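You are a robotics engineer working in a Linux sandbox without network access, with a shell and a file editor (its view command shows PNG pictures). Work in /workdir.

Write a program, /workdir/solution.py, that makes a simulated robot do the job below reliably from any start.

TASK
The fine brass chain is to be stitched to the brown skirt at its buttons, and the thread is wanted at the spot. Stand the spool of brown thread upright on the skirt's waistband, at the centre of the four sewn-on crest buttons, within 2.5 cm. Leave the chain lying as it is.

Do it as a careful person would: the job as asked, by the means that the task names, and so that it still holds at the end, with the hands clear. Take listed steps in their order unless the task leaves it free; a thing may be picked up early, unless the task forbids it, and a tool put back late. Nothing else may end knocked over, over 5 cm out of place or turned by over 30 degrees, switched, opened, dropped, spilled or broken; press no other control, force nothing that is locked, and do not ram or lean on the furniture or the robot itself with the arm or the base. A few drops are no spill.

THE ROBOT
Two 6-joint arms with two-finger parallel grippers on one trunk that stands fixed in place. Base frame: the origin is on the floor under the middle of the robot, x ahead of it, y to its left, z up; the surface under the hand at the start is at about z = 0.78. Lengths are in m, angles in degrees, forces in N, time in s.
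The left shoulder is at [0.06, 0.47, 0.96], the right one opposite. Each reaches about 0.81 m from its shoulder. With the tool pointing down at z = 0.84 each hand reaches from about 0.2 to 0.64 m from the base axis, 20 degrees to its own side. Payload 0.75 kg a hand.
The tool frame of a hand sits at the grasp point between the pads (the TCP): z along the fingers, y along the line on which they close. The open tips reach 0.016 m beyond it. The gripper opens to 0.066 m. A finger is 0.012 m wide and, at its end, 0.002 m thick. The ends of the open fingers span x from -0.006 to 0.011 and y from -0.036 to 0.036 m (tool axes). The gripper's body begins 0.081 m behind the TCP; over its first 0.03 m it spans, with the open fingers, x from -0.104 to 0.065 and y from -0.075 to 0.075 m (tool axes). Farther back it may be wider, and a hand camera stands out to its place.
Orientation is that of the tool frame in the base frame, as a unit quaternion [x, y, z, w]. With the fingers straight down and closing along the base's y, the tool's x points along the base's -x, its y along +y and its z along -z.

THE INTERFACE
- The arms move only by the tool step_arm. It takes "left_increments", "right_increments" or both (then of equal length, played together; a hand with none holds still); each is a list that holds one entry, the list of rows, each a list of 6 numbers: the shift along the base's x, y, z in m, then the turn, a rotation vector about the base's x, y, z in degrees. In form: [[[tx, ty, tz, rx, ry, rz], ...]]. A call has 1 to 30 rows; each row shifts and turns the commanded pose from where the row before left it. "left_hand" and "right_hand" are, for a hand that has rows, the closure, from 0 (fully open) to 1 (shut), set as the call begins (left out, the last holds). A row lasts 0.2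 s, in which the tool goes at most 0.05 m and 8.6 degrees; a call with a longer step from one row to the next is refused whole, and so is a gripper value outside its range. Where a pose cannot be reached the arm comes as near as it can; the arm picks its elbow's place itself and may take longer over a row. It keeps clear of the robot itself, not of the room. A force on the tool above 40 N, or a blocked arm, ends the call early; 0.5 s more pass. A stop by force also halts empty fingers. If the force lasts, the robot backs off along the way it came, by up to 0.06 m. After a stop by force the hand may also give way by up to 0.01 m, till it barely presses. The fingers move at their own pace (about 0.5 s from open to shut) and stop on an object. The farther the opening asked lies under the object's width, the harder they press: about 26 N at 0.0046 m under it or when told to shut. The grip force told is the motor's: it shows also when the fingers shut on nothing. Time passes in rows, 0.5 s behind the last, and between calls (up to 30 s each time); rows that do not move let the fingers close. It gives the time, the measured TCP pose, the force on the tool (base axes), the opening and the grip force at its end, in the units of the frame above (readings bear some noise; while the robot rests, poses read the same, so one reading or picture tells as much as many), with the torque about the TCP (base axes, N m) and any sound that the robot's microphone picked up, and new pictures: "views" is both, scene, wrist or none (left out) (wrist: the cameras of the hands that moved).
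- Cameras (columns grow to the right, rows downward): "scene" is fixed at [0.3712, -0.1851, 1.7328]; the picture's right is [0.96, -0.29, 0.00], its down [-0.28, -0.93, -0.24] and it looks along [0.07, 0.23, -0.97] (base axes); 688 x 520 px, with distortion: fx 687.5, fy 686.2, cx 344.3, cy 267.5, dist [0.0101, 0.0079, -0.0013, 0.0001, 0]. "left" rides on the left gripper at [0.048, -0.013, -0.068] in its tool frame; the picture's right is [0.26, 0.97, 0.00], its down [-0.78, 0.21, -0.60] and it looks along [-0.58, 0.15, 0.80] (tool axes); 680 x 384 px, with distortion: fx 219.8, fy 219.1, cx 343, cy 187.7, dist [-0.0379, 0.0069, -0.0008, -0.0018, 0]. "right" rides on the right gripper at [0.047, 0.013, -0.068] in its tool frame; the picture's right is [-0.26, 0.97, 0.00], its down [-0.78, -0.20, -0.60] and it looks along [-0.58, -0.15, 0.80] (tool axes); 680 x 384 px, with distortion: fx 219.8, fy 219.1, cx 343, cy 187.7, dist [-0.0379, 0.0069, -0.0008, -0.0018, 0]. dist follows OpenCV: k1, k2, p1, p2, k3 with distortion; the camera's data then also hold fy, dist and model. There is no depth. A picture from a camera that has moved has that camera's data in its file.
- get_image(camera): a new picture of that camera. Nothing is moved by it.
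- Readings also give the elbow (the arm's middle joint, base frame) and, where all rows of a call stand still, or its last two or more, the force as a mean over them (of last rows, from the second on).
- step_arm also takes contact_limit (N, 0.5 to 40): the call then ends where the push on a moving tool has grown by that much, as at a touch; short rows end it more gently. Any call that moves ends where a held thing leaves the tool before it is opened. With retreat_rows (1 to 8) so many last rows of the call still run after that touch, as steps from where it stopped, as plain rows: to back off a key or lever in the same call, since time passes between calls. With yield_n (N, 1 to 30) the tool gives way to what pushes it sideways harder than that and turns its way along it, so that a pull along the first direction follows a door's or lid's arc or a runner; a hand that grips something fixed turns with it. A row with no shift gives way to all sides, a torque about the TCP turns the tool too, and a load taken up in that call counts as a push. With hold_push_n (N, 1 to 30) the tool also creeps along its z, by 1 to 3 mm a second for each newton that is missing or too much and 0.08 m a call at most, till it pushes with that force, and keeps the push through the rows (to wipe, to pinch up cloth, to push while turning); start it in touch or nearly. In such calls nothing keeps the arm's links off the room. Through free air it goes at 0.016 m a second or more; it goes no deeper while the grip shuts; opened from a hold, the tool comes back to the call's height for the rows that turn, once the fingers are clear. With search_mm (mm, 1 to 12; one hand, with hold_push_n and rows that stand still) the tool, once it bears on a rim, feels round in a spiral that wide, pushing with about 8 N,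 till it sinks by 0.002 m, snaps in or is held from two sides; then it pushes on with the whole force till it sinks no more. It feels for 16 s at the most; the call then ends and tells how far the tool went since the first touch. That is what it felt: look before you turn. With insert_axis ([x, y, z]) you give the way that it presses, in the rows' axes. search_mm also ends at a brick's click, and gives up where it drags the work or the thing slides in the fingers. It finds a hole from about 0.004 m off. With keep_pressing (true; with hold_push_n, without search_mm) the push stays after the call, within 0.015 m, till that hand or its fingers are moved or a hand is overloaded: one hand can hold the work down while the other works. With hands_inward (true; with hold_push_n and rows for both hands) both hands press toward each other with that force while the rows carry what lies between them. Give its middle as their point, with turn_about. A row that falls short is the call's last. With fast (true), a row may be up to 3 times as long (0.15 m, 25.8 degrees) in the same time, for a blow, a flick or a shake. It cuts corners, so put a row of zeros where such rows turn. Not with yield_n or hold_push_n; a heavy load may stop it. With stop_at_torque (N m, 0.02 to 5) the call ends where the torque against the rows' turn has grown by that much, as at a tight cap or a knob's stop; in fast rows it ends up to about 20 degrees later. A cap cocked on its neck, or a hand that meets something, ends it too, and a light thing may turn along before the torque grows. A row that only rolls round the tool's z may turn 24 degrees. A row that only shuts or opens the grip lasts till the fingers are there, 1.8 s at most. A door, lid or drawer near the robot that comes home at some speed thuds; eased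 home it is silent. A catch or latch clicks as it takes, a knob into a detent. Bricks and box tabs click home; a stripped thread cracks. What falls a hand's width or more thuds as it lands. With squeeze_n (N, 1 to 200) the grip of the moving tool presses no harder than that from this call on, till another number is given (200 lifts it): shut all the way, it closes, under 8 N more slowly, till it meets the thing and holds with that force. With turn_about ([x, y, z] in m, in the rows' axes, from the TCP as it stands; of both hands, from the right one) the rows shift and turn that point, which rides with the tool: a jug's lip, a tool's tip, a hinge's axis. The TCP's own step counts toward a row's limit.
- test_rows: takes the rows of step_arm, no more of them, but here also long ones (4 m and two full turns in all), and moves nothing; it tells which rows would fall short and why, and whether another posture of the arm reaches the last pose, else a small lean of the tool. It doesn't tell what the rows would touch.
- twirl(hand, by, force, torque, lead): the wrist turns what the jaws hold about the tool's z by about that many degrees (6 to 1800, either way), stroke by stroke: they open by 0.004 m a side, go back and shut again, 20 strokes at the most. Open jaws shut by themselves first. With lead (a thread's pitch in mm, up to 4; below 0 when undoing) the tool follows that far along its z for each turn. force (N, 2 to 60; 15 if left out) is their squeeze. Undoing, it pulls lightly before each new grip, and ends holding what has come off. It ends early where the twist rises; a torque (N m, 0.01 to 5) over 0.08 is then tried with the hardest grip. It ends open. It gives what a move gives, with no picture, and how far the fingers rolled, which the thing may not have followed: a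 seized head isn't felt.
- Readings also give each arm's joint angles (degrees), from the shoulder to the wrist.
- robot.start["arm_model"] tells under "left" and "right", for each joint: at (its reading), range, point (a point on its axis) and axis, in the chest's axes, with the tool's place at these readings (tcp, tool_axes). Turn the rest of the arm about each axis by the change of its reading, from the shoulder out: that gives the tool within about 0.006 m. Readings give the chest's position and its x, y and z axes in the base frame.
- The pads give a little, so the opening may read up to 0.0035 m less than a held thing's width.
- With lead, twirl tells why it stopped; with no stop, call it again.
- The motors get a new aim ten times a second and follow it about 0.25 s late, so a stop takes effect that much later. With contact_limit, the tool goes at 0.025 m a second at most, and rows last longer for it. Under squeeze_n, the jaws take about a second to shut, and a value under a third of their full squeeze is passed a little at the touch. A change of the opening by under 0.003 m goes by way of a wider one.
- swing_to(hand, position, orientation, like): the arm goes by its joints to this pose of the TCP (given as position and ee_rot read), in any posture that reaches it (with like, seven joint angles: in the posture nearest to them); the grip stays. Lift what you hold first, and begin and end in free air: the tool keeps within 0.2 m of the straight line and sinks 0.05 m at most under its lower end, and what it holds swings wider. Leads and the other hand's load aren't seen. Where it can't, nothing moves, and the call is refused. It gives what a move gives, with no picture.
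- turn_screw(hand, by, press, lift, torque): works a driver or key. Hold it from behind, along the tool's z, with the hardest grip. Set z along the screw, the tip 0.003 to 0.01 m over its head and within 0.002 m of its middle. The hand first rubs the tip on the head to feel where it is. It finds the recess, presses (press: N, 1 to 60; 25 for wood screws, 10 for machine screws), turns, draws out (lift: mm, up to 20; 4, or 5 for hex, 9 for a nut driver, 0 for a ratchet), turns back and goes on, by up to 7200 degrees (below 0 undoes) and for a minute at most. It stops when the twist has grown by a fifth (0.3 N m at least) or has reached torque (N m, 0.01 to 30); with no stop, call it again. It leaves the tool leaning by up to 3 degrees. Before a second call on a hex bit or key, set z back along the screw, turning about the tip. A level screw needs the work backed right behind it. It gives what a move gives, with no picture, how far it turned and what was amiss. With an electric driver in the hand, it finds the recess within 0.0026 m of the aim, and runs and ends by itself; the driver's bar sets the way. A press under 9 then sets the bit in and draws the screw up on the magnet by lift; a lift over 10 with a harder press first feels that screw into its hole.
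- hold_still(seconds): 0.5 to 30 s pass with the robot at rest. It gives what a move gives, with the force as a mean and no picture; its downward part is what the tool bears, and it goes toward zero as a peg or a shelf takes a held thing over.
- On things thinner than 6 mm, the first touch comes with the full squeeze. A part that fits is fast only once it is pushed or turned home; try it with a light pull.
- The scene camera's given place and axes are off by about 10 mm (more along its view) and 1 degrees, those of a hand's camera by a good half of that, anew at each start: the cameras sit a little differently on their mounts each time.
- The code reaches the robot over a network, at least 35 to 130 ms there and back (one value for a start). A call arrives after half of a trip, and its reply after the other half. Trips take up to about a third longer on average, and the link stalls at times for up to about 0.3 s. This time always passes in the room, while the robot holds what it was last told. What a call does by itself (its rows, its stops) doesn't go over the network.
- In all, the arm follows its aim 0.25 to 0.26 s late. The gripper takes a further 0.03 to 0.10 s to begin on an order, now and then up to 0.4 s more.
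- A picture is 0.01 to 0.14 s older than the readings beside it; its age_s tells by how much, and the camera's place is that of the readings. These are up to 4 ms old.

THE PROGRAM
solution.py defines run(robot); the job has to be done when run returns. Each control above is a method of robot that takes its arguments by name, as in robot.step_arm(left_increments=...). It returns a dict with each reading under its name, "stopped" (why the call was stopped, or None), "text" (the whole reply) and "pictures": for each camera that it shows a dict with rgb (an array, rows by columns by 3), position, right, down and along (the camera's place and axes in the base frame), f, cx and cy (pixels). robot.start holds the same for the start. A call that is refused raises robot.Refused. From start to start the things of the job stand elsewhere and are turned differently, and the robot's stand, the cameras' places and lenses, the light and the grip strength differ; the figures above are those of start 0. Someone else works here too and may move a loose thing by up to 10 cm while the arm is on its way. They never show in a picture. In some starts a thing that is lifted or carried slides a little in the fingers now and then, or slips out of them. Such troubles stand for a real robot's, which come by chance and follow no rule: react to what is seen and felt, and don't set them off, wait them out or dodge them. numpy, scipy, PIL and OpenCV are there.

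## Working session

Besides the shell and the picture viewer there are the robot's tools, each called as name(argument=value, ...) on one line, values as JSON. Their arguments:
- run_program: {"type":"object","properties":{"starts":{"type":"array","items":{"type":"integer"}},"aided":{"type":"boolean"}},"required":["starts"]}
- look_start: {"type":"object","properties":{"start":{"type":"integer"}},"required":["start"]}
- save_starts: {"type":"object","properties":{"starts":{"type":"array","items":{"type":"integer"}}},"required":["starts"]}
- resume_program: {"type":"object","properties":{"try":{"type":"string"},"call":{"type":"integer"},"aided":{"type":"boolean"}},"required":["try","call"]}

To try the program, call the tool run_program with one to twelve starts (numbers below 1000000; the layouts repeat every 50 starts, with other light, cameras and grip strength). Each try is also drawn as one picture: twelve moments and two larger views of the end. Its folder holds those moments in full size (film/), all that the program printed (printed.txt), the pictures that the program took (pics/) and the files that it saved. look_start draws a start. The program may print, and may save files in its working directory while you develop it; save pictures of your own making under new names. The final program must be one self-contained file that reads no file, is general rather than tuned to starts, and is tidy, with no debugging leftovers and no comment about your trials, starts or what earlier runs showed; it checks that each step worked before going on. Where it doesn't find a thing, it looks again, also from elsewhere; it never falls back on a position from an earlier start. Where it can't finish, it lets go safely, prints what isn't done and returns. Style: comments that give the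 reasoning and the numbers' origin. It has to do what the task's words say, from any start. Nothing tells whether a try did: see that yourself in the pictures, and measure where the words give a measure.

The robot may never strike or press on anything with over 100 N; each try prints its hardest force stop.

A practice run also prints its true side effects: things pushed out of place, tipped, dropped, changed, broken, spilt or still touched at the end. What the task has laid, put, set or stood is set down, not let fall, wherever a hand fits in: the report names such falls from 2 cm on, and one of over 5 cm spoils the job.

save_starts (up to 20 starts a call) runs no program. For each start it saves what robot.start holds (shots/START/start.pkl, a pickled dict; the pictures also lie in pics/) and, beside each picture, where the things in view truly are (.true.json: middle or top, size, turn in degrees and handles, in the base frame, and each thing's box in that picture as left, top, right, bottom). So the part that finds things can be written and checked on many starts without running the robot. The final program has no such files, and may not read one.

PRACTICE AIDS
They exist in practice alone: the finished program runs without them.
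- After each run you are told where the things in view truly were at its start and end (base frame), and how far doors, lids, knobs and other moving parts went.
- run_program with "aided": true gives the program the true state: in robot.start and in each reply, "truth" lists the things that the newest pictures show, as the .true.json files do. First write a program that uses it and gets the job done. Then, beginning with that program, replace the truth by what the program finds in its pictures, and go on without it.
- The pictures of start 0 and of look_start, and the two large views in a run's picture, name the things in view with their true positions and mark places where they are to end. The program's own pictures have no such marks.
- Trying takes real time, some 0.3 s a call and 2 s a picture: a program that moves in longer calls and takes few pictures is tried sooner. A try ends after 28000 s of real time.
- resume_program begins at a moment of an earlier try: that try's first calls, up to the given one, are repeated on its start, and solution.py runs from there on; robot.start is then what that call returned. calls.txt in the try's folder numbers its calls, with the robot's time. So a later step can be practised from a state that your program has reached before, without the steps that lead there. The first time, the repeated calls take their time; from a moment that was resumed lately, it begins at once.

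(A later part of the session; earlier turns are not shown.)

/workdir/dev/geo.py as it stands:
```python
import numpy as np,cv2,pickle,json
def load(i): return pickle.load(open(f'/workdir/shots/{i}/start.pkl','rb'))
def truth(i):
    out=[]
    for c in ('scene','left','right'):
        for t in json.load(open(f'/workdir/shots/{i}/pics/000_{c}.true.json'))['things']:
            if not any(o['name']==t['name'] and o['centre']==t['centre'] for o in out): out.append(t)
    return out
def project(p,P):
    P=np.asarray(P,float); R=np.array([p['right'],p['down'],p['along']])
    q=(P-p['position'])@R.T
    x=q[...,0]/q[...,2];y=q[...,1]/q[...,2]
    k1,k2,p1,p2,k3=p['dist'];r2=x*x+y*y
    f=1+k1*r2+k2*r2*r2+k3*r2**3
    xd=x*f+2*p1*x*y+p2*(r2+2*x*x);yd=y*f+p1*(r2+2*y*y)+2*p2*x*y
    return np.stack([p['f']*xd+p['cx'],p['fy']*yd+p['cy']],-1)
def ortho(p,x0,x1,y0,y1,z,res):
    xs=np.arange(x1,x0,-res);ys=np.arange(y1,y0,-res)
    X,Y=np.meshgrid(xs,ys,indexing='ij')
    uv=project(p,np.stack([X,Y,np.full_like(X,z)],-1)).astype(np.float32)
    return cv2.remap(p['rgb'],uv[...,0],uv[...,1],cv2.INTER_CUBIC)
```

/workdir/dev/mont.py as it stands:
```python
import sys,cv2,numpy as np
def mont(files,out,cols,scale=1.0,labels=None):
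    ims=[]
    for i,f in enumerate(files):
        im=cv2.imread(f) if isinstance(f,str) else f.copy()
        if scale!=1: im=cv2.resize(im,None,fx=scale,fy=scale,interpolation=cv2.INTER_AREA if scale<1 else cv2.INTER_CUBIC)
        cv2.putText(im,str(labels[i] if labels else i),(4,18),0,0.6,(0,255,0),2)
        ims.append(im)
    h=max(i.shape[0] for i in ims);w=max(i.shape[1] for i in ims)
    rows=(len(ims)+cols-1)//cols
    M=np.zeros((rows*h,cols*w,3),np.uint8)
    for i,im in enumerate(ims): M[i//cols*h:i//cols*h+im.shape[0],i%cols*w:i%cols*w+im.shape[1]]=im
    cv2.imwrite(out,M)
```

View /workdir/dev/z.png

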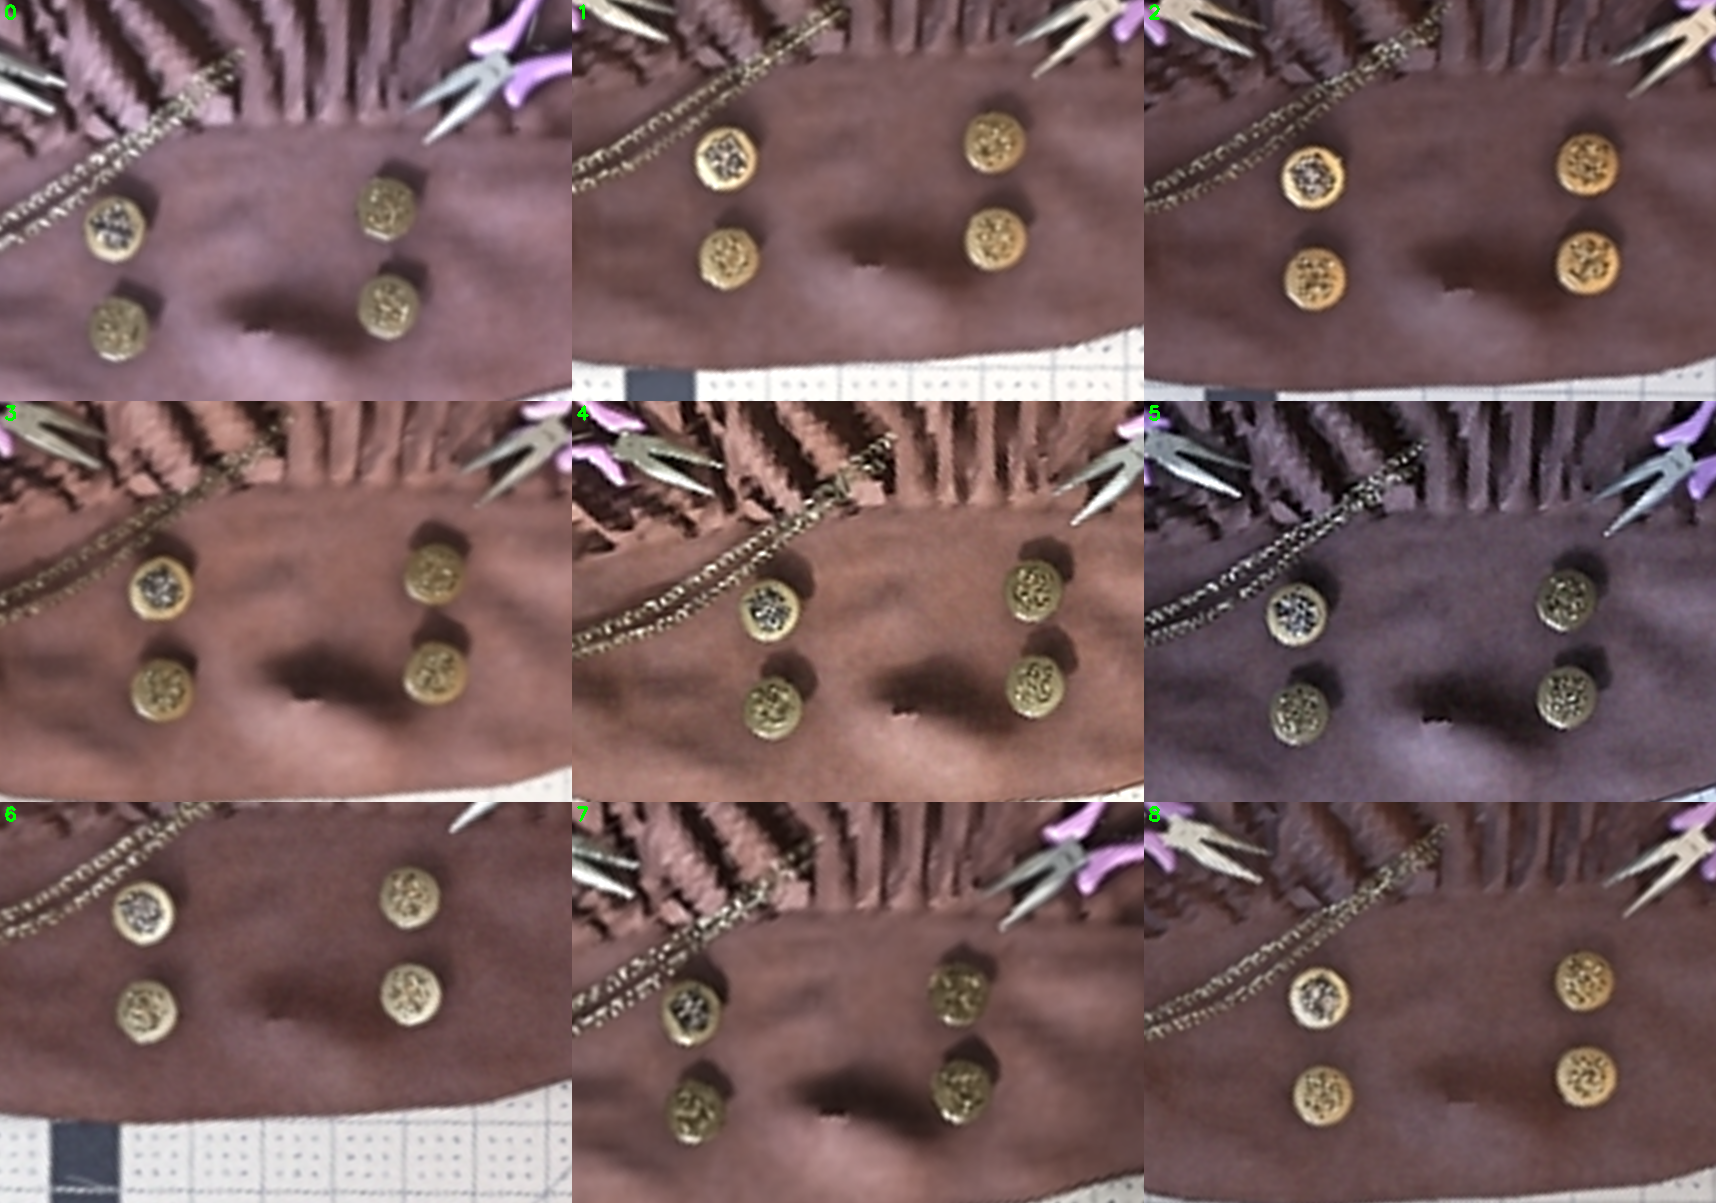

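```bash
cd /workdir/dev; python -c "
from geo import *;from mont import *
ims=[]
for i in range(30):
  for c in ('left','right'):
    s=load(i);T=json.load(open(f'../shots/{i}/pics/000_{c}.true.json'))['things']
    for t in T:
        if t['name']=='thread spool':
            l,tp,r,b=t['box'];cx=(l+r)//2;cy=(tp+b)//2
            if max(r-l,b-tp)>45 and 40<cx<640 and 40<cy<344:
                ims.append(s['pictures'][c]['rgb'][cy-40:cy+40,cx-40:cx+40,::-1].copy())
mont(ims[:12],'z.png',6,3)
ims=[]
for i in [0,3,6,10,14,17]:
    im=ortho(load(i)['pictures']['scene'],0.0,.4,-.6,.6,.833,.002)[...,::-1].copy()
    for x in (.15,.2,.25,.3): cv2.line(im,(0,int((.4-x)/.002)),(30,int((.4-x)/.002)),(0,255,255))
    ims.append(im)
mont(ims,'z2.png',2)
"
```

```text
Traceback (most recent call last):
  File "<string>", line 9, in <module>
    l,tp,r,b=t['box'];cx=(l+r)//2;cy=(tp+b)//2
             ~^^^^^^^
KeyError: 'box'
```

View /workdir/dev/z.png

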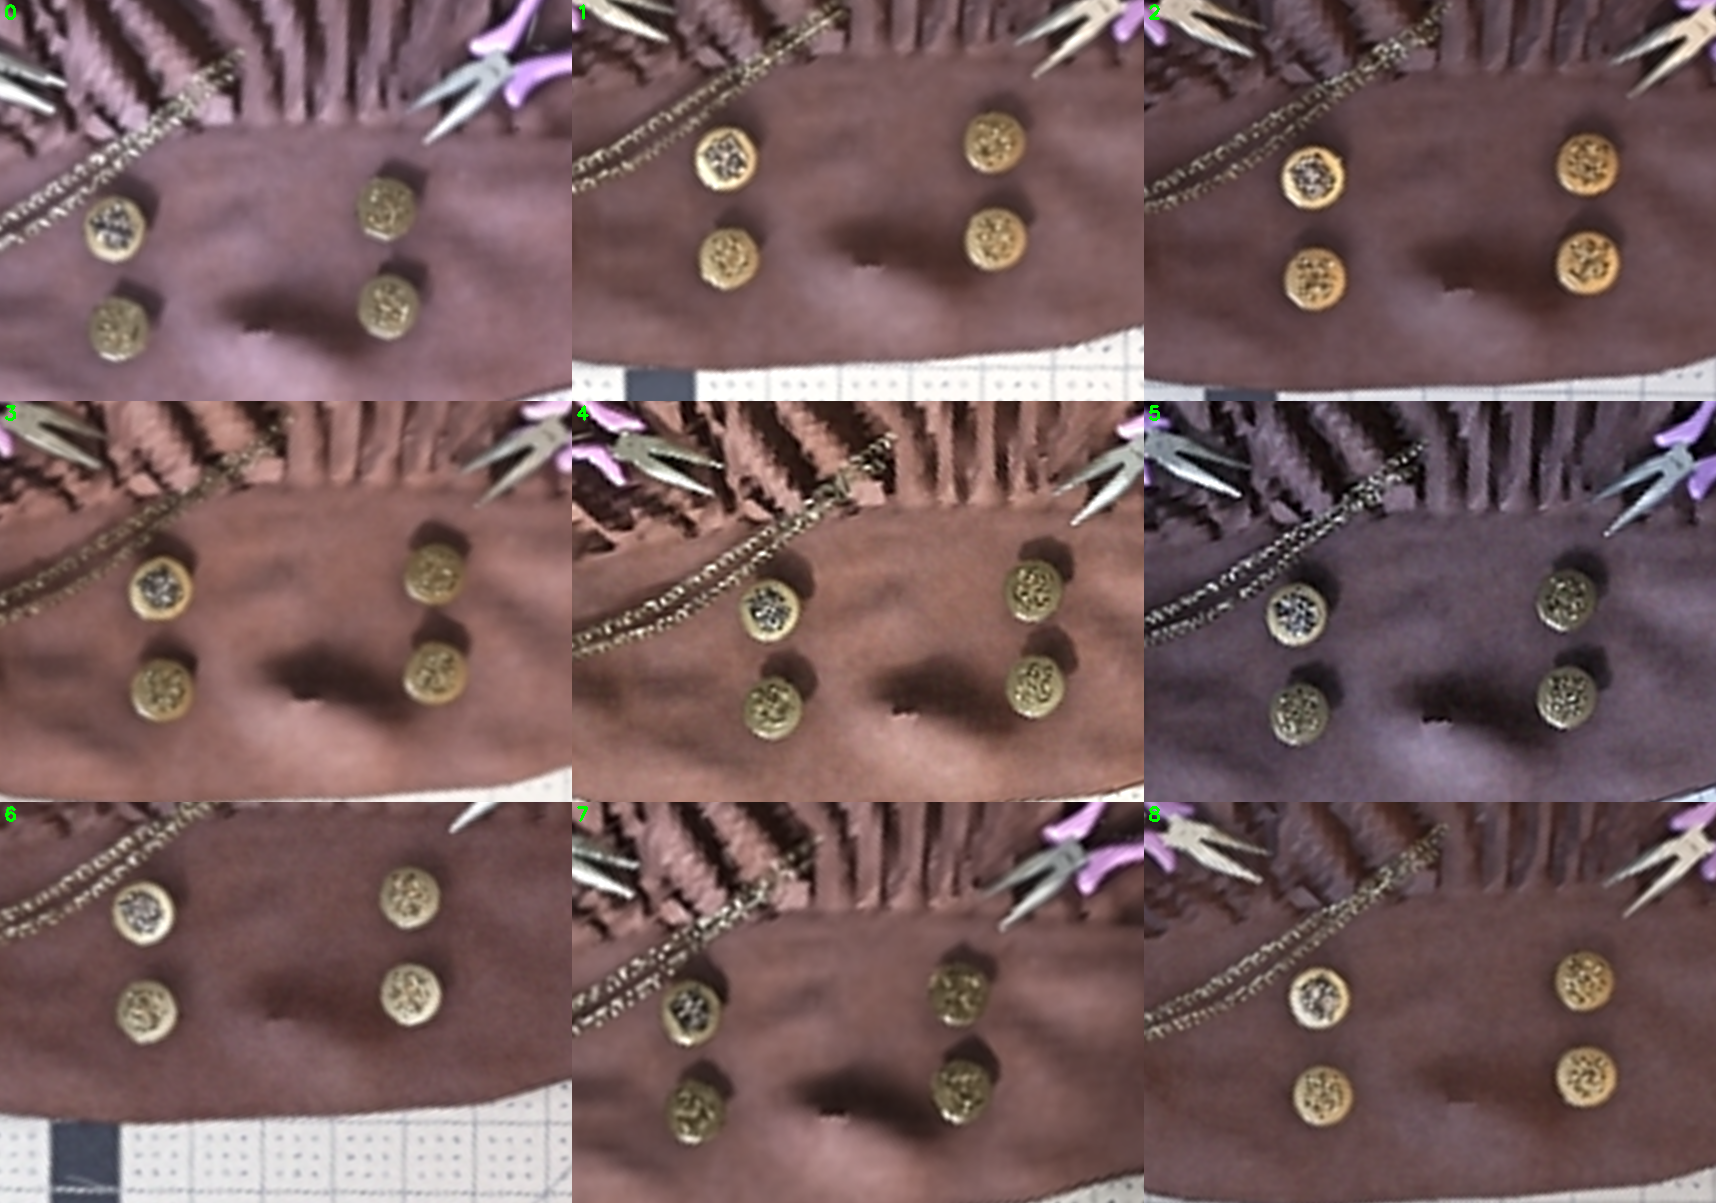

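View /workdir/dev/z2.png

```text
The path /workdir/dev/z2.png does not exist. Please provide a valid path.
```

```bash
cd /workdir/dev; python -c "
from geo import *;from mont import *
ims=[]
for i in range(30):
  for c in ('left','right'):
    s=load(i);T=json.load(open(f'../shots/{i}/pics/000_{c}.true.json'))['things']
    for t in T:
        if t['name']=='thread spool' and 'box' in t:
            l,tp,r,b=t['box'];cx=(l+r)//2;cy=(tp+b)//2
            if max(r-l,b-tp)>45 and 40<cx<640 and 40<cy<344:
                ims.append(s['pictures'][c]['rgb'][cy-40:cy+40,cx-40:cx+40,::-1].copy())
mont(ims[:8],'z.png',4,3)
ims=[]
for i in [0,3,6,10,14,17]:
    im=ortho(load(i)['pictures']['scene'],0.0,.4,-.6,.6,.833,.002)[...,::-1].copy()
    for x in (.15,.2,.25,.3): cv2.line(im,(0,int((.4-x)/.002)),(30,int((.4-x)/.002)),(0,255,255))
    ims.append(im)
mont(ims,'z2.png',2)
mont(['z.png','z2.png'],'z3.png',1)
" && echo ok
```

```text
ok
```

View /workdir/dev/z3.png

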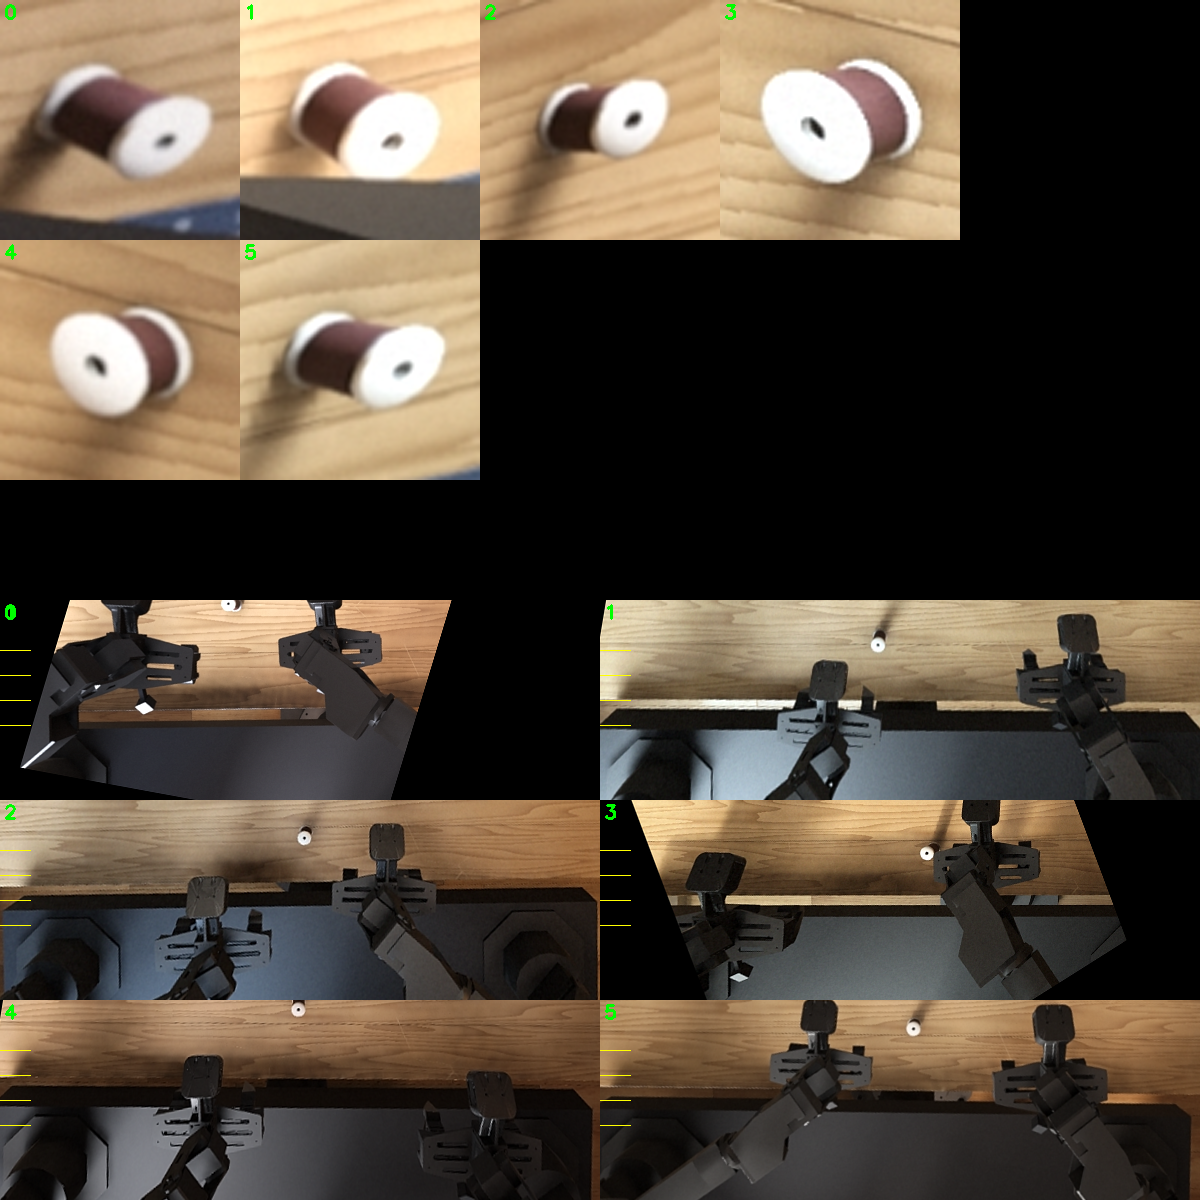

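```bash
cd /workdir; cat > solution.py <<'E'
import numpy as np, pickle
from scipy.spatial.transform import Rotation as Rot
LOG=[]
def orient(az,t):
    az,t=np.radians(az),np.radians(t)
    r=np.array([np.cos(az),np.sin(az),0]);u=np.array([0,0,1.])
    z=np.sin(t)*r-np.cos(t)*u;x=-np.cos(t)*r-np.sin(t)*u
    return Rot.from_matrix(np.stack([x,np.cross(z,x),z],1))
class Arm:
    def __init__(s,robot,side):
        s.robot,s.side=robot,side
        s.read(robot.start);s.cp,s.cr=s.p.copy(),s.r
    def read(s,rep):
        s.p=np.array(rep[s.side+'_position']);s.r=Rot.from_quat(rep[s.side+'_ee_rot']);s.rep=rep
    def rows(s,p,r,step=.03,turn=6):
        d=p-s.cp;w=(r*s.cr.inv()).as_rotvec(degrees=True)
        n=int(max(1,np.ceil(np.linalg.norm(d)/step),np.ceil(np.linalg.norm(w)/turn)))
        return [list(map(float,np.r_[d,w]/n))]*n
    def go(s,p,r,tag,step=.03,extra=0,**kw):
        p=np.array(p,float)
        rows=s.rows(p,r,step)+[[0]*6]*extra
        rep=s.robot.step_arm(**{s.side+'_increments':[rows]},**kw)
        s.cp,s.cr=p,r;s.read(rep)
        print(tag,'t',rep['clock'],'cmd',p.round(4),'err mm',((s.p-p)*1e3).round(1),'rot',(s.r*r.inv()).as_rotvec(degrees=True).round(1),'F',rep[s.side+'_force'],'w',rep[s.side+'_grip_width'],rep[s.side+'_finger_force'],rep['stopped'],rep[s.side+'_joint angles'])
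        LOG.append((tag,rep))
        return rep
def run(robot):
    T=robot.start['truth'];print(type(T),str(T)[:300])
    if isinstance(T,dict): T=T.get('things',T)
    sp=np.array([t for t in T if t['name']=='thread spool'][0]['centre'])
    goal=np.array([t for t in T if t['name']=='gathered skirt'][0]['centre'])+[-.101,-.002,0]
    L,R=Arm(robot,'left'),Arm(robot,'right')
    L.go([.28,.33,1.05],orient(0,0),'park')
    sh=np.array([.06,-.47,.96])
    az=np.degrees(np.arctan2(*(sp-sh)[1::-1]));t=45
    r=orient(az,t);z=r.apply([0,0,1]);g=np.r_[sp[:2],.810]
    R.go(g-z*.06+[0,0,.06],r,'high',views='both')
    R.go(R.cp,r,'still')
    R.go(g-z*.06,r,'hover',views='both')
    print(R.rep['text'])
    off=R.p-R.cp
    R.go(g-z*.06-off,r,'hover2',views='wrist')
    R.go(g-z*.03-off,r,'near',step=.01,views='wrist')
    R.go(g-off,r,'at',step=.01,views='both')
    R.go(R.cp,r,'shut',right_hand=1,squeeze_n=15,extra=4,views='wrist')
    held=R.p[2]
    R.go(R.cp+[0,0,.04],r,'lift',step=.01,views='both')
    az2=np.degrees(np.arctan2(*(goal-sh)[1::-1]));r2=orient(az2,t)
    R.go(np.r_[goal[:2]+[.008,0],R.cp[2]],r2,'carry',step=.02,views='both')
    R.go(R.cp-[0,0,.015],r2,'low',step=.005,views='wrist')
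    for k in range(8):
        R.go(R.cp-[0,0,.004],r2,'down%d'%k,step=.004,extra=2,views='wrist' if k%2 else 'none')
    R.go(R.cp,r2,'open',right_hand=0.3,extra=3,views='both')
    R.go(R.cp-r2.apply([0,0,.06]),r2,'back',step=.01,views='wrist')
    R.go([.35,-.3,1.0],r2,'away',views='both')
    pickle.dump(LOG,open('log.pkl','wb'))
E
```

```text
(no output)
```

run_program(starts=[5], aided=true)

```text
start 5: the program ran to its end; ended at 37 s after 22 calls; force stops 0; side effects: skirt was pushed out of place; picture: runs/003_start5/film.png
truly, at the start (base frame, m): thread spool middle [0.44, -0.025, 0.801], turned -134.0 degrees; gathered skirt middle [0.742, -0.105, 0.786], its own corners [[0.598, 0.048, 0.789], [0.614, -0.262, 0.789], [0.997, -0.377, 0.783], [0.99, 0.156, 0.783]], 100% lying open; fine brass chain middle [0.668, -0.038, 0.788]; sewn crest button middle [0.627, -0.155, 0.787], turned -93.0 degrees; sewn crest button middle [0.62, -0.061, 0.786], turned -89.0 degrees; sewn crest button middle [0.661, -0.154, 0.786], turned -97.0 degrees; sewn crest button middle [0.655, -0.059, 0.786], turned -58.0 degrees; spare crest button middle [0.515, 0.26, 0.785], turned 40.0 degrees; spare crest button middle [0.53, 0.3, 0.785], turned -70.0 degrees; chain-nose pliers grip middle [0.714, -0.222, 0.788], turned to 20.8 degrees (shut 21.0, open 0.0); chain-nose pliers middle [0.73, -0.205, 0.787], turned 135.0 degrees; spare crest button middle [0.585, 0.31, 0.785], turned -150.0 degrees; large cog charm middle [0.585, -0.485, 0.783], turned -90.0 degrees; chain-nose pliers middle [0.714, 0.014, 0.788], turned -103.0 degrees; chain-nose pliers grip middle [0.735, 0.011, 0.788], turned to 17.0 degrees (shut 17.0, open 0.0)
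truly, at the end (base frame, m): thread spool middle [0.595, -0.116, 0.805], turned -164.0 degrees; gathered skirt middle [0.687, -0.119, 0.786], its own corners [[0.523, 0.012, 0.789], [0.583, -0.292, 0.788], [0.978, -0.353, 0.783], [0.896, 0.173, 0.783]], 100% lying open; fine brass chain middle [0.604, -0.064, 0.788]; ring side middle [0.524, -0.455, 0.783], turned to 0.0 degrees (shut 0.0, open -30.0); large chain end link middle [0.526, -0.455, 0.784], turned -90.0 degrees; large chain link middle [0.526, -0.467, 0.784], turned -90.0 degrees; sewn crest button middle [0.58, -0.185, 0.787], turned -85.0 degrees; ring side middle [0.523, -0.472, 0.785], turned to 0.0 degrees (shut 0.0, open -30.0); large chain link middle [0.526, -0.478, 0.784], turned -90.0 degrees; ring side middle [0.523, -0.484, 0.785], turned to 0.0 degrees (shut 0.0, open -30.0); large chain link middle [0.526, -0.489, 0.785], turned -90.0 degrees; sewn crest button middle [0.614, -0.179, 0.786], turned -89.0 degrees; sewn crest button middle [0.56, -0.093, 0.786], turned -81.0 degrees; large cog charm middle [0.585, -0.485, 0.783], turned -90.0 degrees; spare crest button middle [0.515, 0.26, 0.785], turned 40.0 degrees; spare crest button middle [0.53, 0.3, 0.785], turned -70.0 degrees
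truly, parts that move: chain-nose pliers grip turns from 21 (shut) to 0 (open) degrees: 20.8 at the start, 20.8 to 20.8 on the way, 20.8 at the end; chain-nose pliers grip turns from 17 (shut) to 0 (open) degrees: 17 at the start, 17 to 17 on the way, 17 at the end; chain-nose pliers grip turns from 17 (shut) to 0 (open) degrees: 17 at the start, 17 to 17 on the way, 17 at the end; chain-nose pliers grip turns from 21 (shut) to 0 (open) degrees: 20.8 at the start, 20.8 to 20.8 on the way, 20.8 at the end; chain-nose pliers grip turns from 17 (shut) to 0 (open) degrees: 17 at the start, 17 to 17 on the way, 17 at the end; chain-nose pliers grip turns from 21 (shut) to 0 (open) degrees: 20.8 at the start, 20.8 to 20.8 on the way, 20.8 at the end; ring side turns from 0 (shut) to -30 (open) degrees: -0 at the start, -0 to -0 on the way, -0 at the end; ring side turns from 0 (shut) to -30 (open) degrees: 0 at the start, 0 to 0 on the way, 0 at the end
041] err mm [-2.2 -1.   1.3] rot [-0.3  0.6  0.7] F [-6.2, -5.6, 6.9] w 0.0221 13.9 None [49.3, 37.8, 0.0, 97.2, 51.8, 0.9, -52.2]
lift t 14.8 cmd [ 0.4402 -0.0256  0.8441] err mm [ -2.5  -0.8 -38.8] rot [-0.1  0.7  0.6] F [3.8, 5.4, -4.8] w 0.0221 13.6 None [49.3, 37.8, 0.0, 97.2, 54.1, 1.1, -54.3]
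carry t 17.8 cmd [ 0.649  -0.107   0.8441] err mm [ -5.4  -0.1 -33.7] rot [0.4 0.4 0.9] F [-18.8, -10.6, 3.2] w 0.0221 13.8 None [31.5, 54.3, 0.0, 62.3, 4.2, 18.6, -4.6]
low t 19.2 cmd [ 0.649  -0.107   0.8291] err mm [  0.3  -0.9 -21. ] rot [ 0.7 -0.7  0.8] F [-13.6, -8.2, 9.5] w 0.0221 14.1 None [31.2, 55.1, 0.0, 61.7, 4.3, 17.3, -5.0]
down0 t 20.6 cmd [ 0.649  -0.107   0.8251] err mm [  0.9  -0.6 -17.2] rot [ 1.  -1.   0.7] F [-12.7, -8.8, 11.3] w 0.0221 14.1 None [31.2, 55.3, 0.0, 61.6, 4.3, 16.8, -5.1]
down1 t 22.0 cmd [ 0.649  -0.107   0.8211] err mm [  4.2  -2.  -13.2] rot [ 1.2 -1.5  0.5] F [-13.1, -7.9, 12.7] w 0.0221 14.0 None [31.0, 55.6, 0.0, 61.4, 4.5, 16.2, -5.3]
down2 t 23.3 cmd [ 0.649  -0.107   0.8171] err mm [ 5.3 -1.3 -9.2] rot [ 1.4 -1.7  0.4] F [-12.4, -8.7, 13.8] w 0.0221 13.6 None [31.0, 55.8, 0.0, 61.1, 4.7, 15.8, -5.4]
down3 t 24.7 cmd [ 0.649  -0.107   0.8131] err mm [ 7.1 -1.1 -5.7] rot [ 1.6 -2.3  0.3] F [-7.6, -5.7, 15.6] w 0.0221 13.6 None [30.9, 56.1, 0.0, 60.9, 4.7, 15.4, -5.4]
down4 t 26.1 cmd [ 0.649  -0.107   0.8091] err mm [ 8.1 -0.8 -1.7] rot [ 1.9 -2.5  0.4] F [-6.5, -5.1, 16.9] w 0.0221 13.8 None [30.9, 56.2, 0.0, 60.8, 4.9, 15.0, -5.6]
down5 t 27.5 cmd [ 0.649  -0.107   0.8051] err mm [ 9.6 -0.4  2.1] rot [ 2.1 -2.9  0.3] F [-8.7, -6.9, 17.7] w 0.0221 13.4 None [30.8, 56.5, 0.0, 60.6, 5.1, 14.4, -5.8]
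down6 t 28.9 cmd [ 0.649  -0.107   0.8011] err mm [10.4  0.   5.6] rot [ 2.3 -3.   0.3] F [-12.0, -7.5, 19.7] w 0.0219 12.6 None [30.8, 56.7, 0.0, 60.4, 5.1, 14.2, -5.8]
down7 t 30.2 cmd [ 0.649  -0.107   0.7971] err mm [8.  5.1 5.4] rot [ 2.5 -3.1  0.6] F [-6.6, -5.0, 17.5] w 0.0211 11.6 None [31.3, 57.3, 0.0, 60.1, 5.4, 13.7, -5.8]
open t 31.8 cmd [ 0.649  -0.107   0.7971] err mm [10.6  0.   1.9] rot [ 2.6 -2.7 -0.5] F [-11.0, -7.4, 15.9] w 0.0456 0.1 None [30.9, 57.6, 0.0, 60.1, 4.3, 13.7, -4.0]
back t 33.6 cmd [ 0.613  -0.1295  0.8396] err mm [ -0.6  -2.  -40. ] rot [ 0.3  0.7 -0.1] F [17.4, 9.2, -2.8] w 0.0459 0.0 None [31.2, 48.2, 0.0, 77.2, 5.5, 10.2, -5.5]
away t 36.6 cmd [ 0.35 -0.3   1.  ] err mm [  1.5   3.8 -28.7] rot [0.4 0.3 0.8] F [9.4, 5.0, -1.2] w 0.0462 0.1 None [29.1, -23.2, 0.0, 142.4, 10.6, 16.2, -12.5]
```

```bash
cd /workdir; ls runs/003_start5 runs/003_start5/pics; head -c 3800 runs/003_start5/printed.txt
```

```text
runs/003_start5:
calls.txt
film
film.png
log.pkl
pics
printed.txt
solution.py

runs/003_start5/pics:
000_left.json
000_left.png
000_right.json
000_right.png
000_scene.json
000_scene.png
002_right.json
002_right.png
002_scene.json
002_scene.png
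004_right.json
004_right.png
004_scene.json
004_scene.png
005_right.json
005_right.png
006_right.json
006_right.png
007_right.json
007_right.png
007_scene.json
007_scene.png
008_right.json
008_right.png
009_right.json
009_right.png
009_scene.json
009_scene.png
010_right.json
010_right.png
010_scene.json
010_scene.png
011_right.json
011_right.png
013_right.json
013_right.png
016_right.json
016_right.png
018_right.json
018_right.png
021_right.json
021_right.png
022_right.json
022_right.png
022_scene.json
022_scene.png
023_right.json
023_right.png
024_right.json
024_right.png
024_scene.json
024_scene.png
<class 'list'> [{'name': 'thread spool', 'centre': [0.44, -0.025, 0.801], 'size': [0.028, 0.028, 0.043], 'yaw': -134.0, 'tilt': 0, 'foot_top_z': [0.78, 0.823]}, {'name': 'gathered skirt', 'centre': [0.742, -0.105, 0.786], 'corners': [[0.997, -0.377, 0.783], [0.99, 0.156, 0.783], [0.598, 0.048, 0.789], [0.614, -0.2
park t 2.2 cmd [0.28 0.33 1.05] err mm [ 2.2 -2.8  4.2] rot [-0.3  0.1  0.1] F [10.9, -6.9, 5.8] w 0.0659 0.0 None [32.4, -18.0, 0.0, 109.8, 0.4, 88.1, 32.5]
high t 5.1 cmd [ 0.4124 -0.0573  0.9124] err mm [-1.   0.9  4.9] rot [0.4 0.4 0.7] F [1.7, 2.0, 5.1] w 0.0659 0.2 None [49.3, 18.6, 0.0, 105.2, 5.2, 11.3, -5.4]
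still t 5.9 cmd [ 0.4124 -0.0573  0.9124] err mm [-1.1  1.   4.6] rot [0.6 0.5 0.6] F [1.1, 2.6, 5.4] w 0.0659 0.0 None [49.3, 18.6, 0.0, 105.2, 5.7, 11.1, -5.7]
hover t 7.2 cmd [ 0.4124 -0.0573  0.8524] err mm [-0.2  0.6  5.9] rot [0.2 0.2 0.4] F [3.8, 0.4, 4.5] w 0.0659 0.1 None [49.3, 25.5, 0.0, 107.7, 19.9, 1.9, -20.1]
clock: 7.2
left_position: [0.2812, 0.329, 1.0533]
left_ee_rot: [-0.002, 1.0, -0.003, -0.003]
left_force: [9.8, -7.5, 4.9]
left_moment: [0.1, 0.01, 0.06]
left_grip_width: 0.0659
left_finger_force: 0.1
left_joint angles: [32.1, -18.2, 0.0, 110.2, 0.5, 88.1, 32.2]
left_elbow: [0.0281, 0.4901, 1.264]
right_position: [0.4122, -0.0567, 0.8583]
right_ee_rot: [-0.389, 0.838, 0.164, 0.346]
right_force: [3.8, 0.4, 4.5]
right_moment: [-0.22, 0.29, 0.15]
right_grip_width: 0.0659
right_finger_force: 0.1
right_joint angles: [49.3, 25.5, 0.0, 107.7, 19.9, 1.9, -20.1]
right_elbow: [0.1792, -0.3311, 1.2049]
right joints allow a turn about the tool's z of: [290.0, -170.0]
chest position: [-0.0002, 0.0002, 0.9601]
chest axes: [[1.0, 0.0, 0.0], [0.0, 1.0, 0.0], [0.0, 0.0, 1.0]]
hover2 t 8.6 cmd [ 0.4127 -0.0578  0.8466] err mm [0.1 0.5 5.7] rot [ 0.2 -0.   0.2] F [3.0, -1.2, 4.2] w 0.0659 0.1 None [49.3, 26.4, 0.0, 107.8, 26.7, 0.9, -27.0]
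near t 9.8 cmd [ 0.4265 -0.0417  0.8253] err mm [-2.4 -2.7  2.1] rot [-0.4  0.5  0.4] F [-8.8, -5.8, 6.7] w 0.0659 0.0 None [49.3, 31.9, 0.0, 103.2, 33.9, 0.8, -34.2]
at t 10.9 cmd [ 0.4402 -0.0256  0.8041] err mm [-2.3 -2.1  1.8] rot [-0.3  0.5  0.5] F [-7.9, -6.1, 7.6] w 0.0659 0.1 None [49.3, 37.7, 0.0, 97.4, 44.3, 0.8, -44.8]
shut t 13.8 cmd [ 0.4402 -0.0256  0.8041] err mm [-2.2 -1.   1.3] rot [-0.3  0.6  0.7] F [-6.2, -5.6, 6.9] w 0.0221 13.9 None [49.3, 37.8, 0.0, 97.2, 51.8, 0.9, -52.2]
lift t 14.8 cmd [ 0.4402 -0.0256  0.8441] err mm [ -2.5  -0.8 -38.8] rot [-0.1  0.7  0.6] F [3.8, 5.4, -4.8] w 0.0221 13.6 None [49.3, 37.8, 0.0, 97.2, 54.1, 1.1, -54.3]
carry t 17.8 cmd [ 0.649  -0.107   0.8441] err mm [ -5.4  -0.1 -33.7] rot [0.4 0.4 0.9] F [-18.8, -10.6, 3.2] w 0.0221 13.8 None [31.5, 54.3, 0.0, 62.3, 4.2, 18.6, -4.6]
low t 19.2 cmd [ 0.649  -0.107   0.8291] err mm [  0.3  -0.9 -21. ] rot [ 0.7 -0.7  0.8] F [-13.6, -8.2, 9.5] w 0.0221 14.1 None [31.2, 55.1, 0.0, 61.7, 4.3, 17.3, -5.0]
down0 t 20.6 cmd [ 0.649  -0.107   0.8251] err mm [  0.9  -0.6 -17.2] rot [ 1.  -1.   0.7] F [-12.7, -8.8, 11.3] w 0.0221 14.1 None [31.2, 55.3, 0.0, 61.6, 4.3, 16.8, -5.1]
down1 t 22.0 cmd [ 0.649  -0.107   0.8211] err mm [  4.2  -2.  -13.2] rot [ 1.2 -1.5  0.5] F [-13.1, -7.9, 12.7] w 0.0221 14.0 None [31.0, 55.6, 0.0, 61.4, 4.5, 16.2, -5.3]
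down2 t 23.3 cmd [ 0.649  -0.107   0.8171] err mm [ 5.3 -1.3 -9.2] rot [ 1.4 -1.7  0.4] F [-12.4, -8.7, 13.8] w 0.0221 13.6 None [31.0, 55.8, 0.0, 61.1, 4.7, 15.8, -5.4]
down3 t 24.7 cmd [ 0.649  -0.107   0.8131] err mm [ 7.1 -1.1 -5.7] rot [ 1.6 -2.3  0.3] F [-7.6, -5.7, 15.6] w 0.0221 13.6 None [30.9, 56.1, 0.0, 60.9, 4.7, 15.4, -5.4]
down4 t 26.1 cmd [ 0.649  -0.107   0.8091] err mm [ 8.1 -0.8 -1.7] rot [ 1.9 -2.5  0.4] F [-6.5, -5.1, 16.9] w 0.0221 13.8 None [30.9, 56.2, 0.0, 60.8, 4.9, 15.0, -5.6]
down5 t 27.5 cmd [ 0.649  -0.107   0.8051]
```

View /workdir/runs/003_start5/film.png

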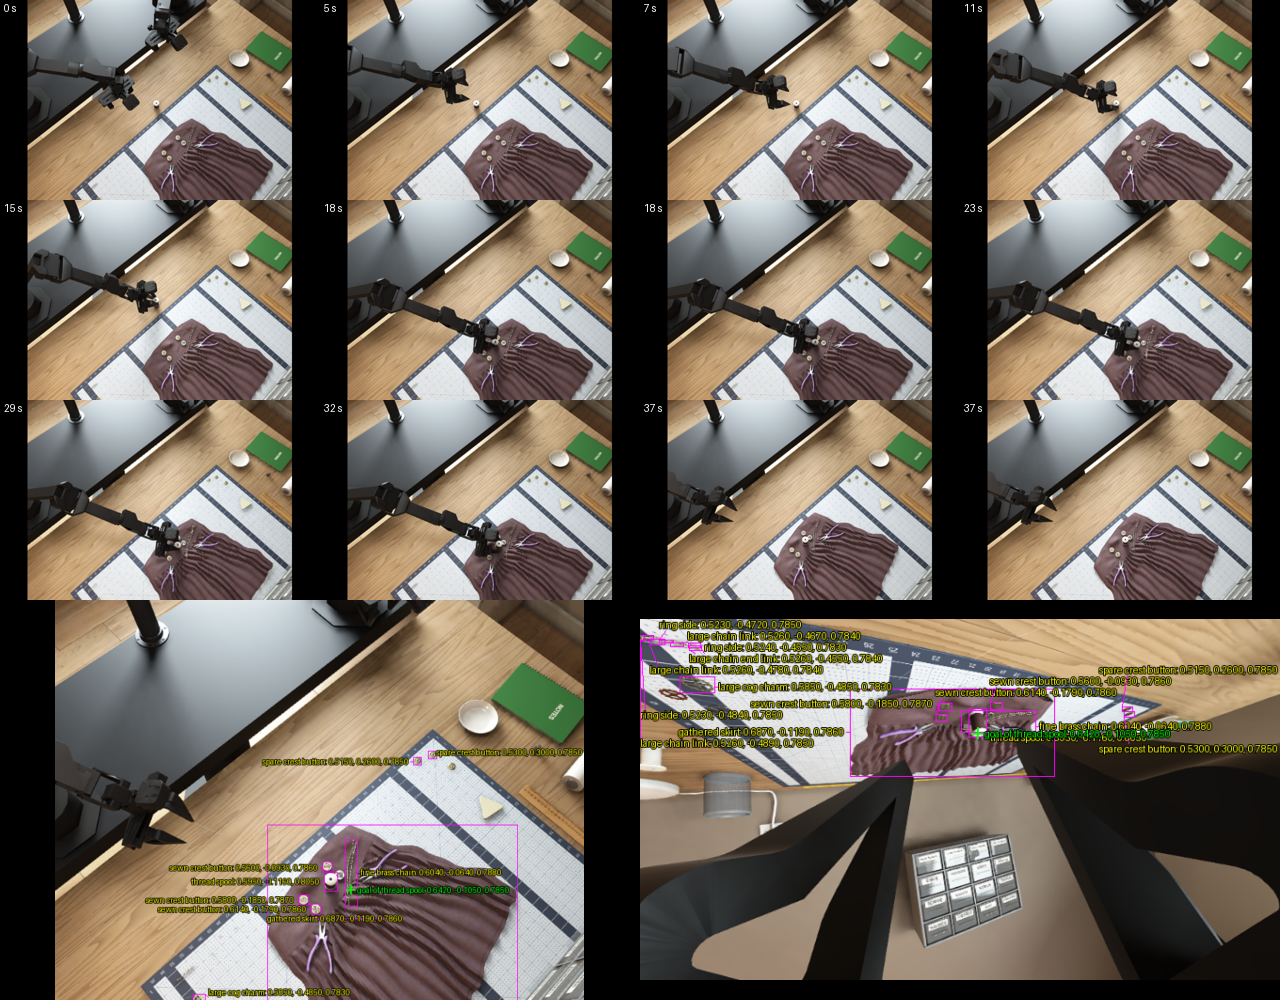

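```bash
cd /workdir; cat runs/003_start5/calls.txt | cut -c1-260; python -c "
import pickle
L=pickle.load(open('runs/003_start5/log.pkl','rb'))
for tag,r in L:
    if tag in('lift','back'): print(tag,[l for l in r['text'].split('\n') if not l.startswith(('left','chest'))], [k for k in r])
    if 'truth' in r: print(tag,r['right_position'],[(t['centre'],t.get('tilt')) for t in r['truth'] if t['name'] in('thread spool','gathered skirt')])
"
cd dev; python -c "
from mont import *
mont([f'../runs/003_start5/pics/{k:03d}_right.png' for k in (2,4,6,7,8,10)],'z.png',2)"
```

```text
1 2.2 s step_arm
2 5.1 s step_arm
3 5.9 s step_arm
4 7.2 s step_arm
5 8.6 s step_arm
6 9.8 s step_arm
7 10.9 s step_arm
8 13.8 s step_arm
9 14.8 s step_arm
10 17.8 s step_arm
11 19.2 s step_arm
12 20.6 s step_arm
13 22.0 s step_arm
14 23.3 s step_arm
15 24.7 s step_arm
16 26.1 s step_arm
17 27.5 s step_arm
18 28.9 s step_arm
19 30.2 s step_arm
20 31.8 s step_arm
21 33.6 s step_arm
22 36.6 s step_arm
park [0.3792, -0.1757, 0.9737] [([0.44, -0.025, 0.801], 0), ([0.742, -0.105, 0.786], None)]
high [0.4114, -0.0564, 0.9173] [([0.44, -0.025, 0.801], 0), ([0.742, -0.105, 0.786], None)]
still [0.4113, -0.0563, 0.917] [([0.44, -0.025, 0.801], 0), ([0.742, -0.105, 0.786], None)]
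hover [0.4122, -0.0567, 0.8583] [([0.44, -0.025, 0.801], 0), ([0.742, -0.105, 0.786], None)]
hover2 [0.4128, -0.0573, 0.8523] [([0.44, -0.025, 0.801], 0), ([0.742, -0.105, 0.786], None)]
near [0.4241, -0.0444, 0.8274] [([0.44, -0.025, 0.801], 0), ([0.742, -0.105, 0.786], None)]
at [0.4379, -0.0277, 0.8059] [([0.44, -0.025, 0.801], 0), ([0.742, -0.105, 0.786], None)]
shut [0.438, -0.0266, 0.8054] [([0.427, -0.015, 0.802], 0), ([0.742, -0.105, 0.786], None)]
lift ['clock: 14.8', 'right_position: [0.4377, -0.0264, 0.8053]', 'right_ee_rot: [-0.39, 0.839, 0.164, 0.341]', 'right_force: [3.8, 5.4, -4.8]', 'right_moment: [0.04, -0.38, -0.22]', 'right_grip_width: 0.0221', 'right_finger_force: 13.6', 'right_joint angles: [49.3, 37.8, 0.0, 97.2, 54.1, 1.1, -54.3]', 'right_elbow: [0.211, -0.2951, 1.1602]', "right hand out of reach, approached as far as the arm can: row 2 (row 2: the arm can't take that pose from this posture; short by 0.006 m and 0.0 degrees)", "right joints allow a turn about the tool's z of: [290.0, -160.0]"] ['stopped', 'text', 'clock', 'left_position', 'left_ee_rot', 'left_force', 'left_moment', 'left_grip_width', 'left_finger_force', 'left_joint angles', 'left_elbow', 'right_position', 'right_ee_rot', 'right_force', 'right_moment', 'right_grip_width', 'right_finger_force', 'right_joint angles', 'right_elbow', 'right hand out of reach, approached as far as the arm can', "right joints allow a turn about the tool's z of", 'chest position', 'chest axes', 'truth', 'pictures']
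lift [0.4377, -0.0264, 0.8053] [([0.427, -0.015, 0.801], 0), ([0.742, -0.105, 0.786], None)]
carry [0.6436, -0.1071, 0.8104] [([0.636, -0.094, 0.807], 1), ([0.742, -0.105, 0.786], None)]
low [0.6493, -0.1079, 0.8081] [([0.641, -0.094, 0.805], 2), ([0.742, -0.105, 0.786], None)]
down0 [0.6499, -0.1076, 0.8079] [([0.642, -0.094, 0.804], 2), ([0.742, -0.105, 0.786], None)]
down1 [0.6532, -0.109, 0.8079] [([0.645, -0.096, 0.805], 2), ([0.742, -0.105, 0.786], None)]
down2 [0.6543, -0.1083, 0.8079] [([0.646, -0.095, 0.804], 2), ([0.742, -0.105, 0.786], None)]
down3 [0.6561, -0.1081, 0.8074] [([0.647, -0.095, 0.804], 2), ([0.742, -0.105, 0.786], None)]
down4 [0.6571, -0.1078, 0.8074] [([0.648, -0.095, 0.804], 2), ([0.742, -0.105, 0.786], None)]
down5 [0.6586, -0.1074, 0.8072] [([0.649, -0.095, 0.805], 3), ([0.742, -0.105, 0.786], None)]
down6 [0.6594, -0.107, 0.8067] [([0.649, -0.094, 0.805], 4), ([0.742, -0.105, 0.786], None)]
down7 [0.657, -0.1019, 0.8025] [([0.647, -0.089, 0.805], 1), ([0.742, -0.105, 0.786], None)]
open [0.6596, -0.107, 0.799] [([0.65, -0.086, 0.805], 1), ([0.741, -0.103, 0.786], None)]
back ['clock: 33.6', 'right_position: [0.6124, -0.1315, 0.7996]', 'right_ee_rot: [-0.252, 0.89, 0.109, 0.363]', 'right_force: [17.4, 9.2, -2.8]', 'right_moment: [-0.1, 0.31, 0.0]', 'right_grip_width: 0.0459', 'right_finger_force: 0.0', 'right_joint angles: [31.2, 48.2, 0.0, 77.2, 5.5, 10.2, -5.5]', 'right_elbow: [0.2851, -0.3339, 1.1159]', "right joints allow a turn about the tool's z of: [180.0, -170.0]"] ['stopped', 'text', 'clock', 'left_position', 'left_ee_rot', 'left_force', 'left_moment', 'left_grip_width', 'left_finger_force', 'left_joint angles', 'left_elbow', 'right_position', 'right_ee_rot', 'right_force', 'right_moment', 'right_grip_width', 'right_finger_force', 'right_joint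 angles', 'right_elbow', "right joints allow a turn about the tool's z of", 'chest position', 'chest axes', 'truth', 'pictures']
back [0.6124, -0.1315, 0.7996] [([0.604, -0.11, 0.805], 1), ([0.697, -0.116, 0.786], None)]
away [0.3515, -0.2962, 0.9713] [([0.595, -0.116, 0.805], 0), ([0.687, -0.119, 0.786], None)]
```

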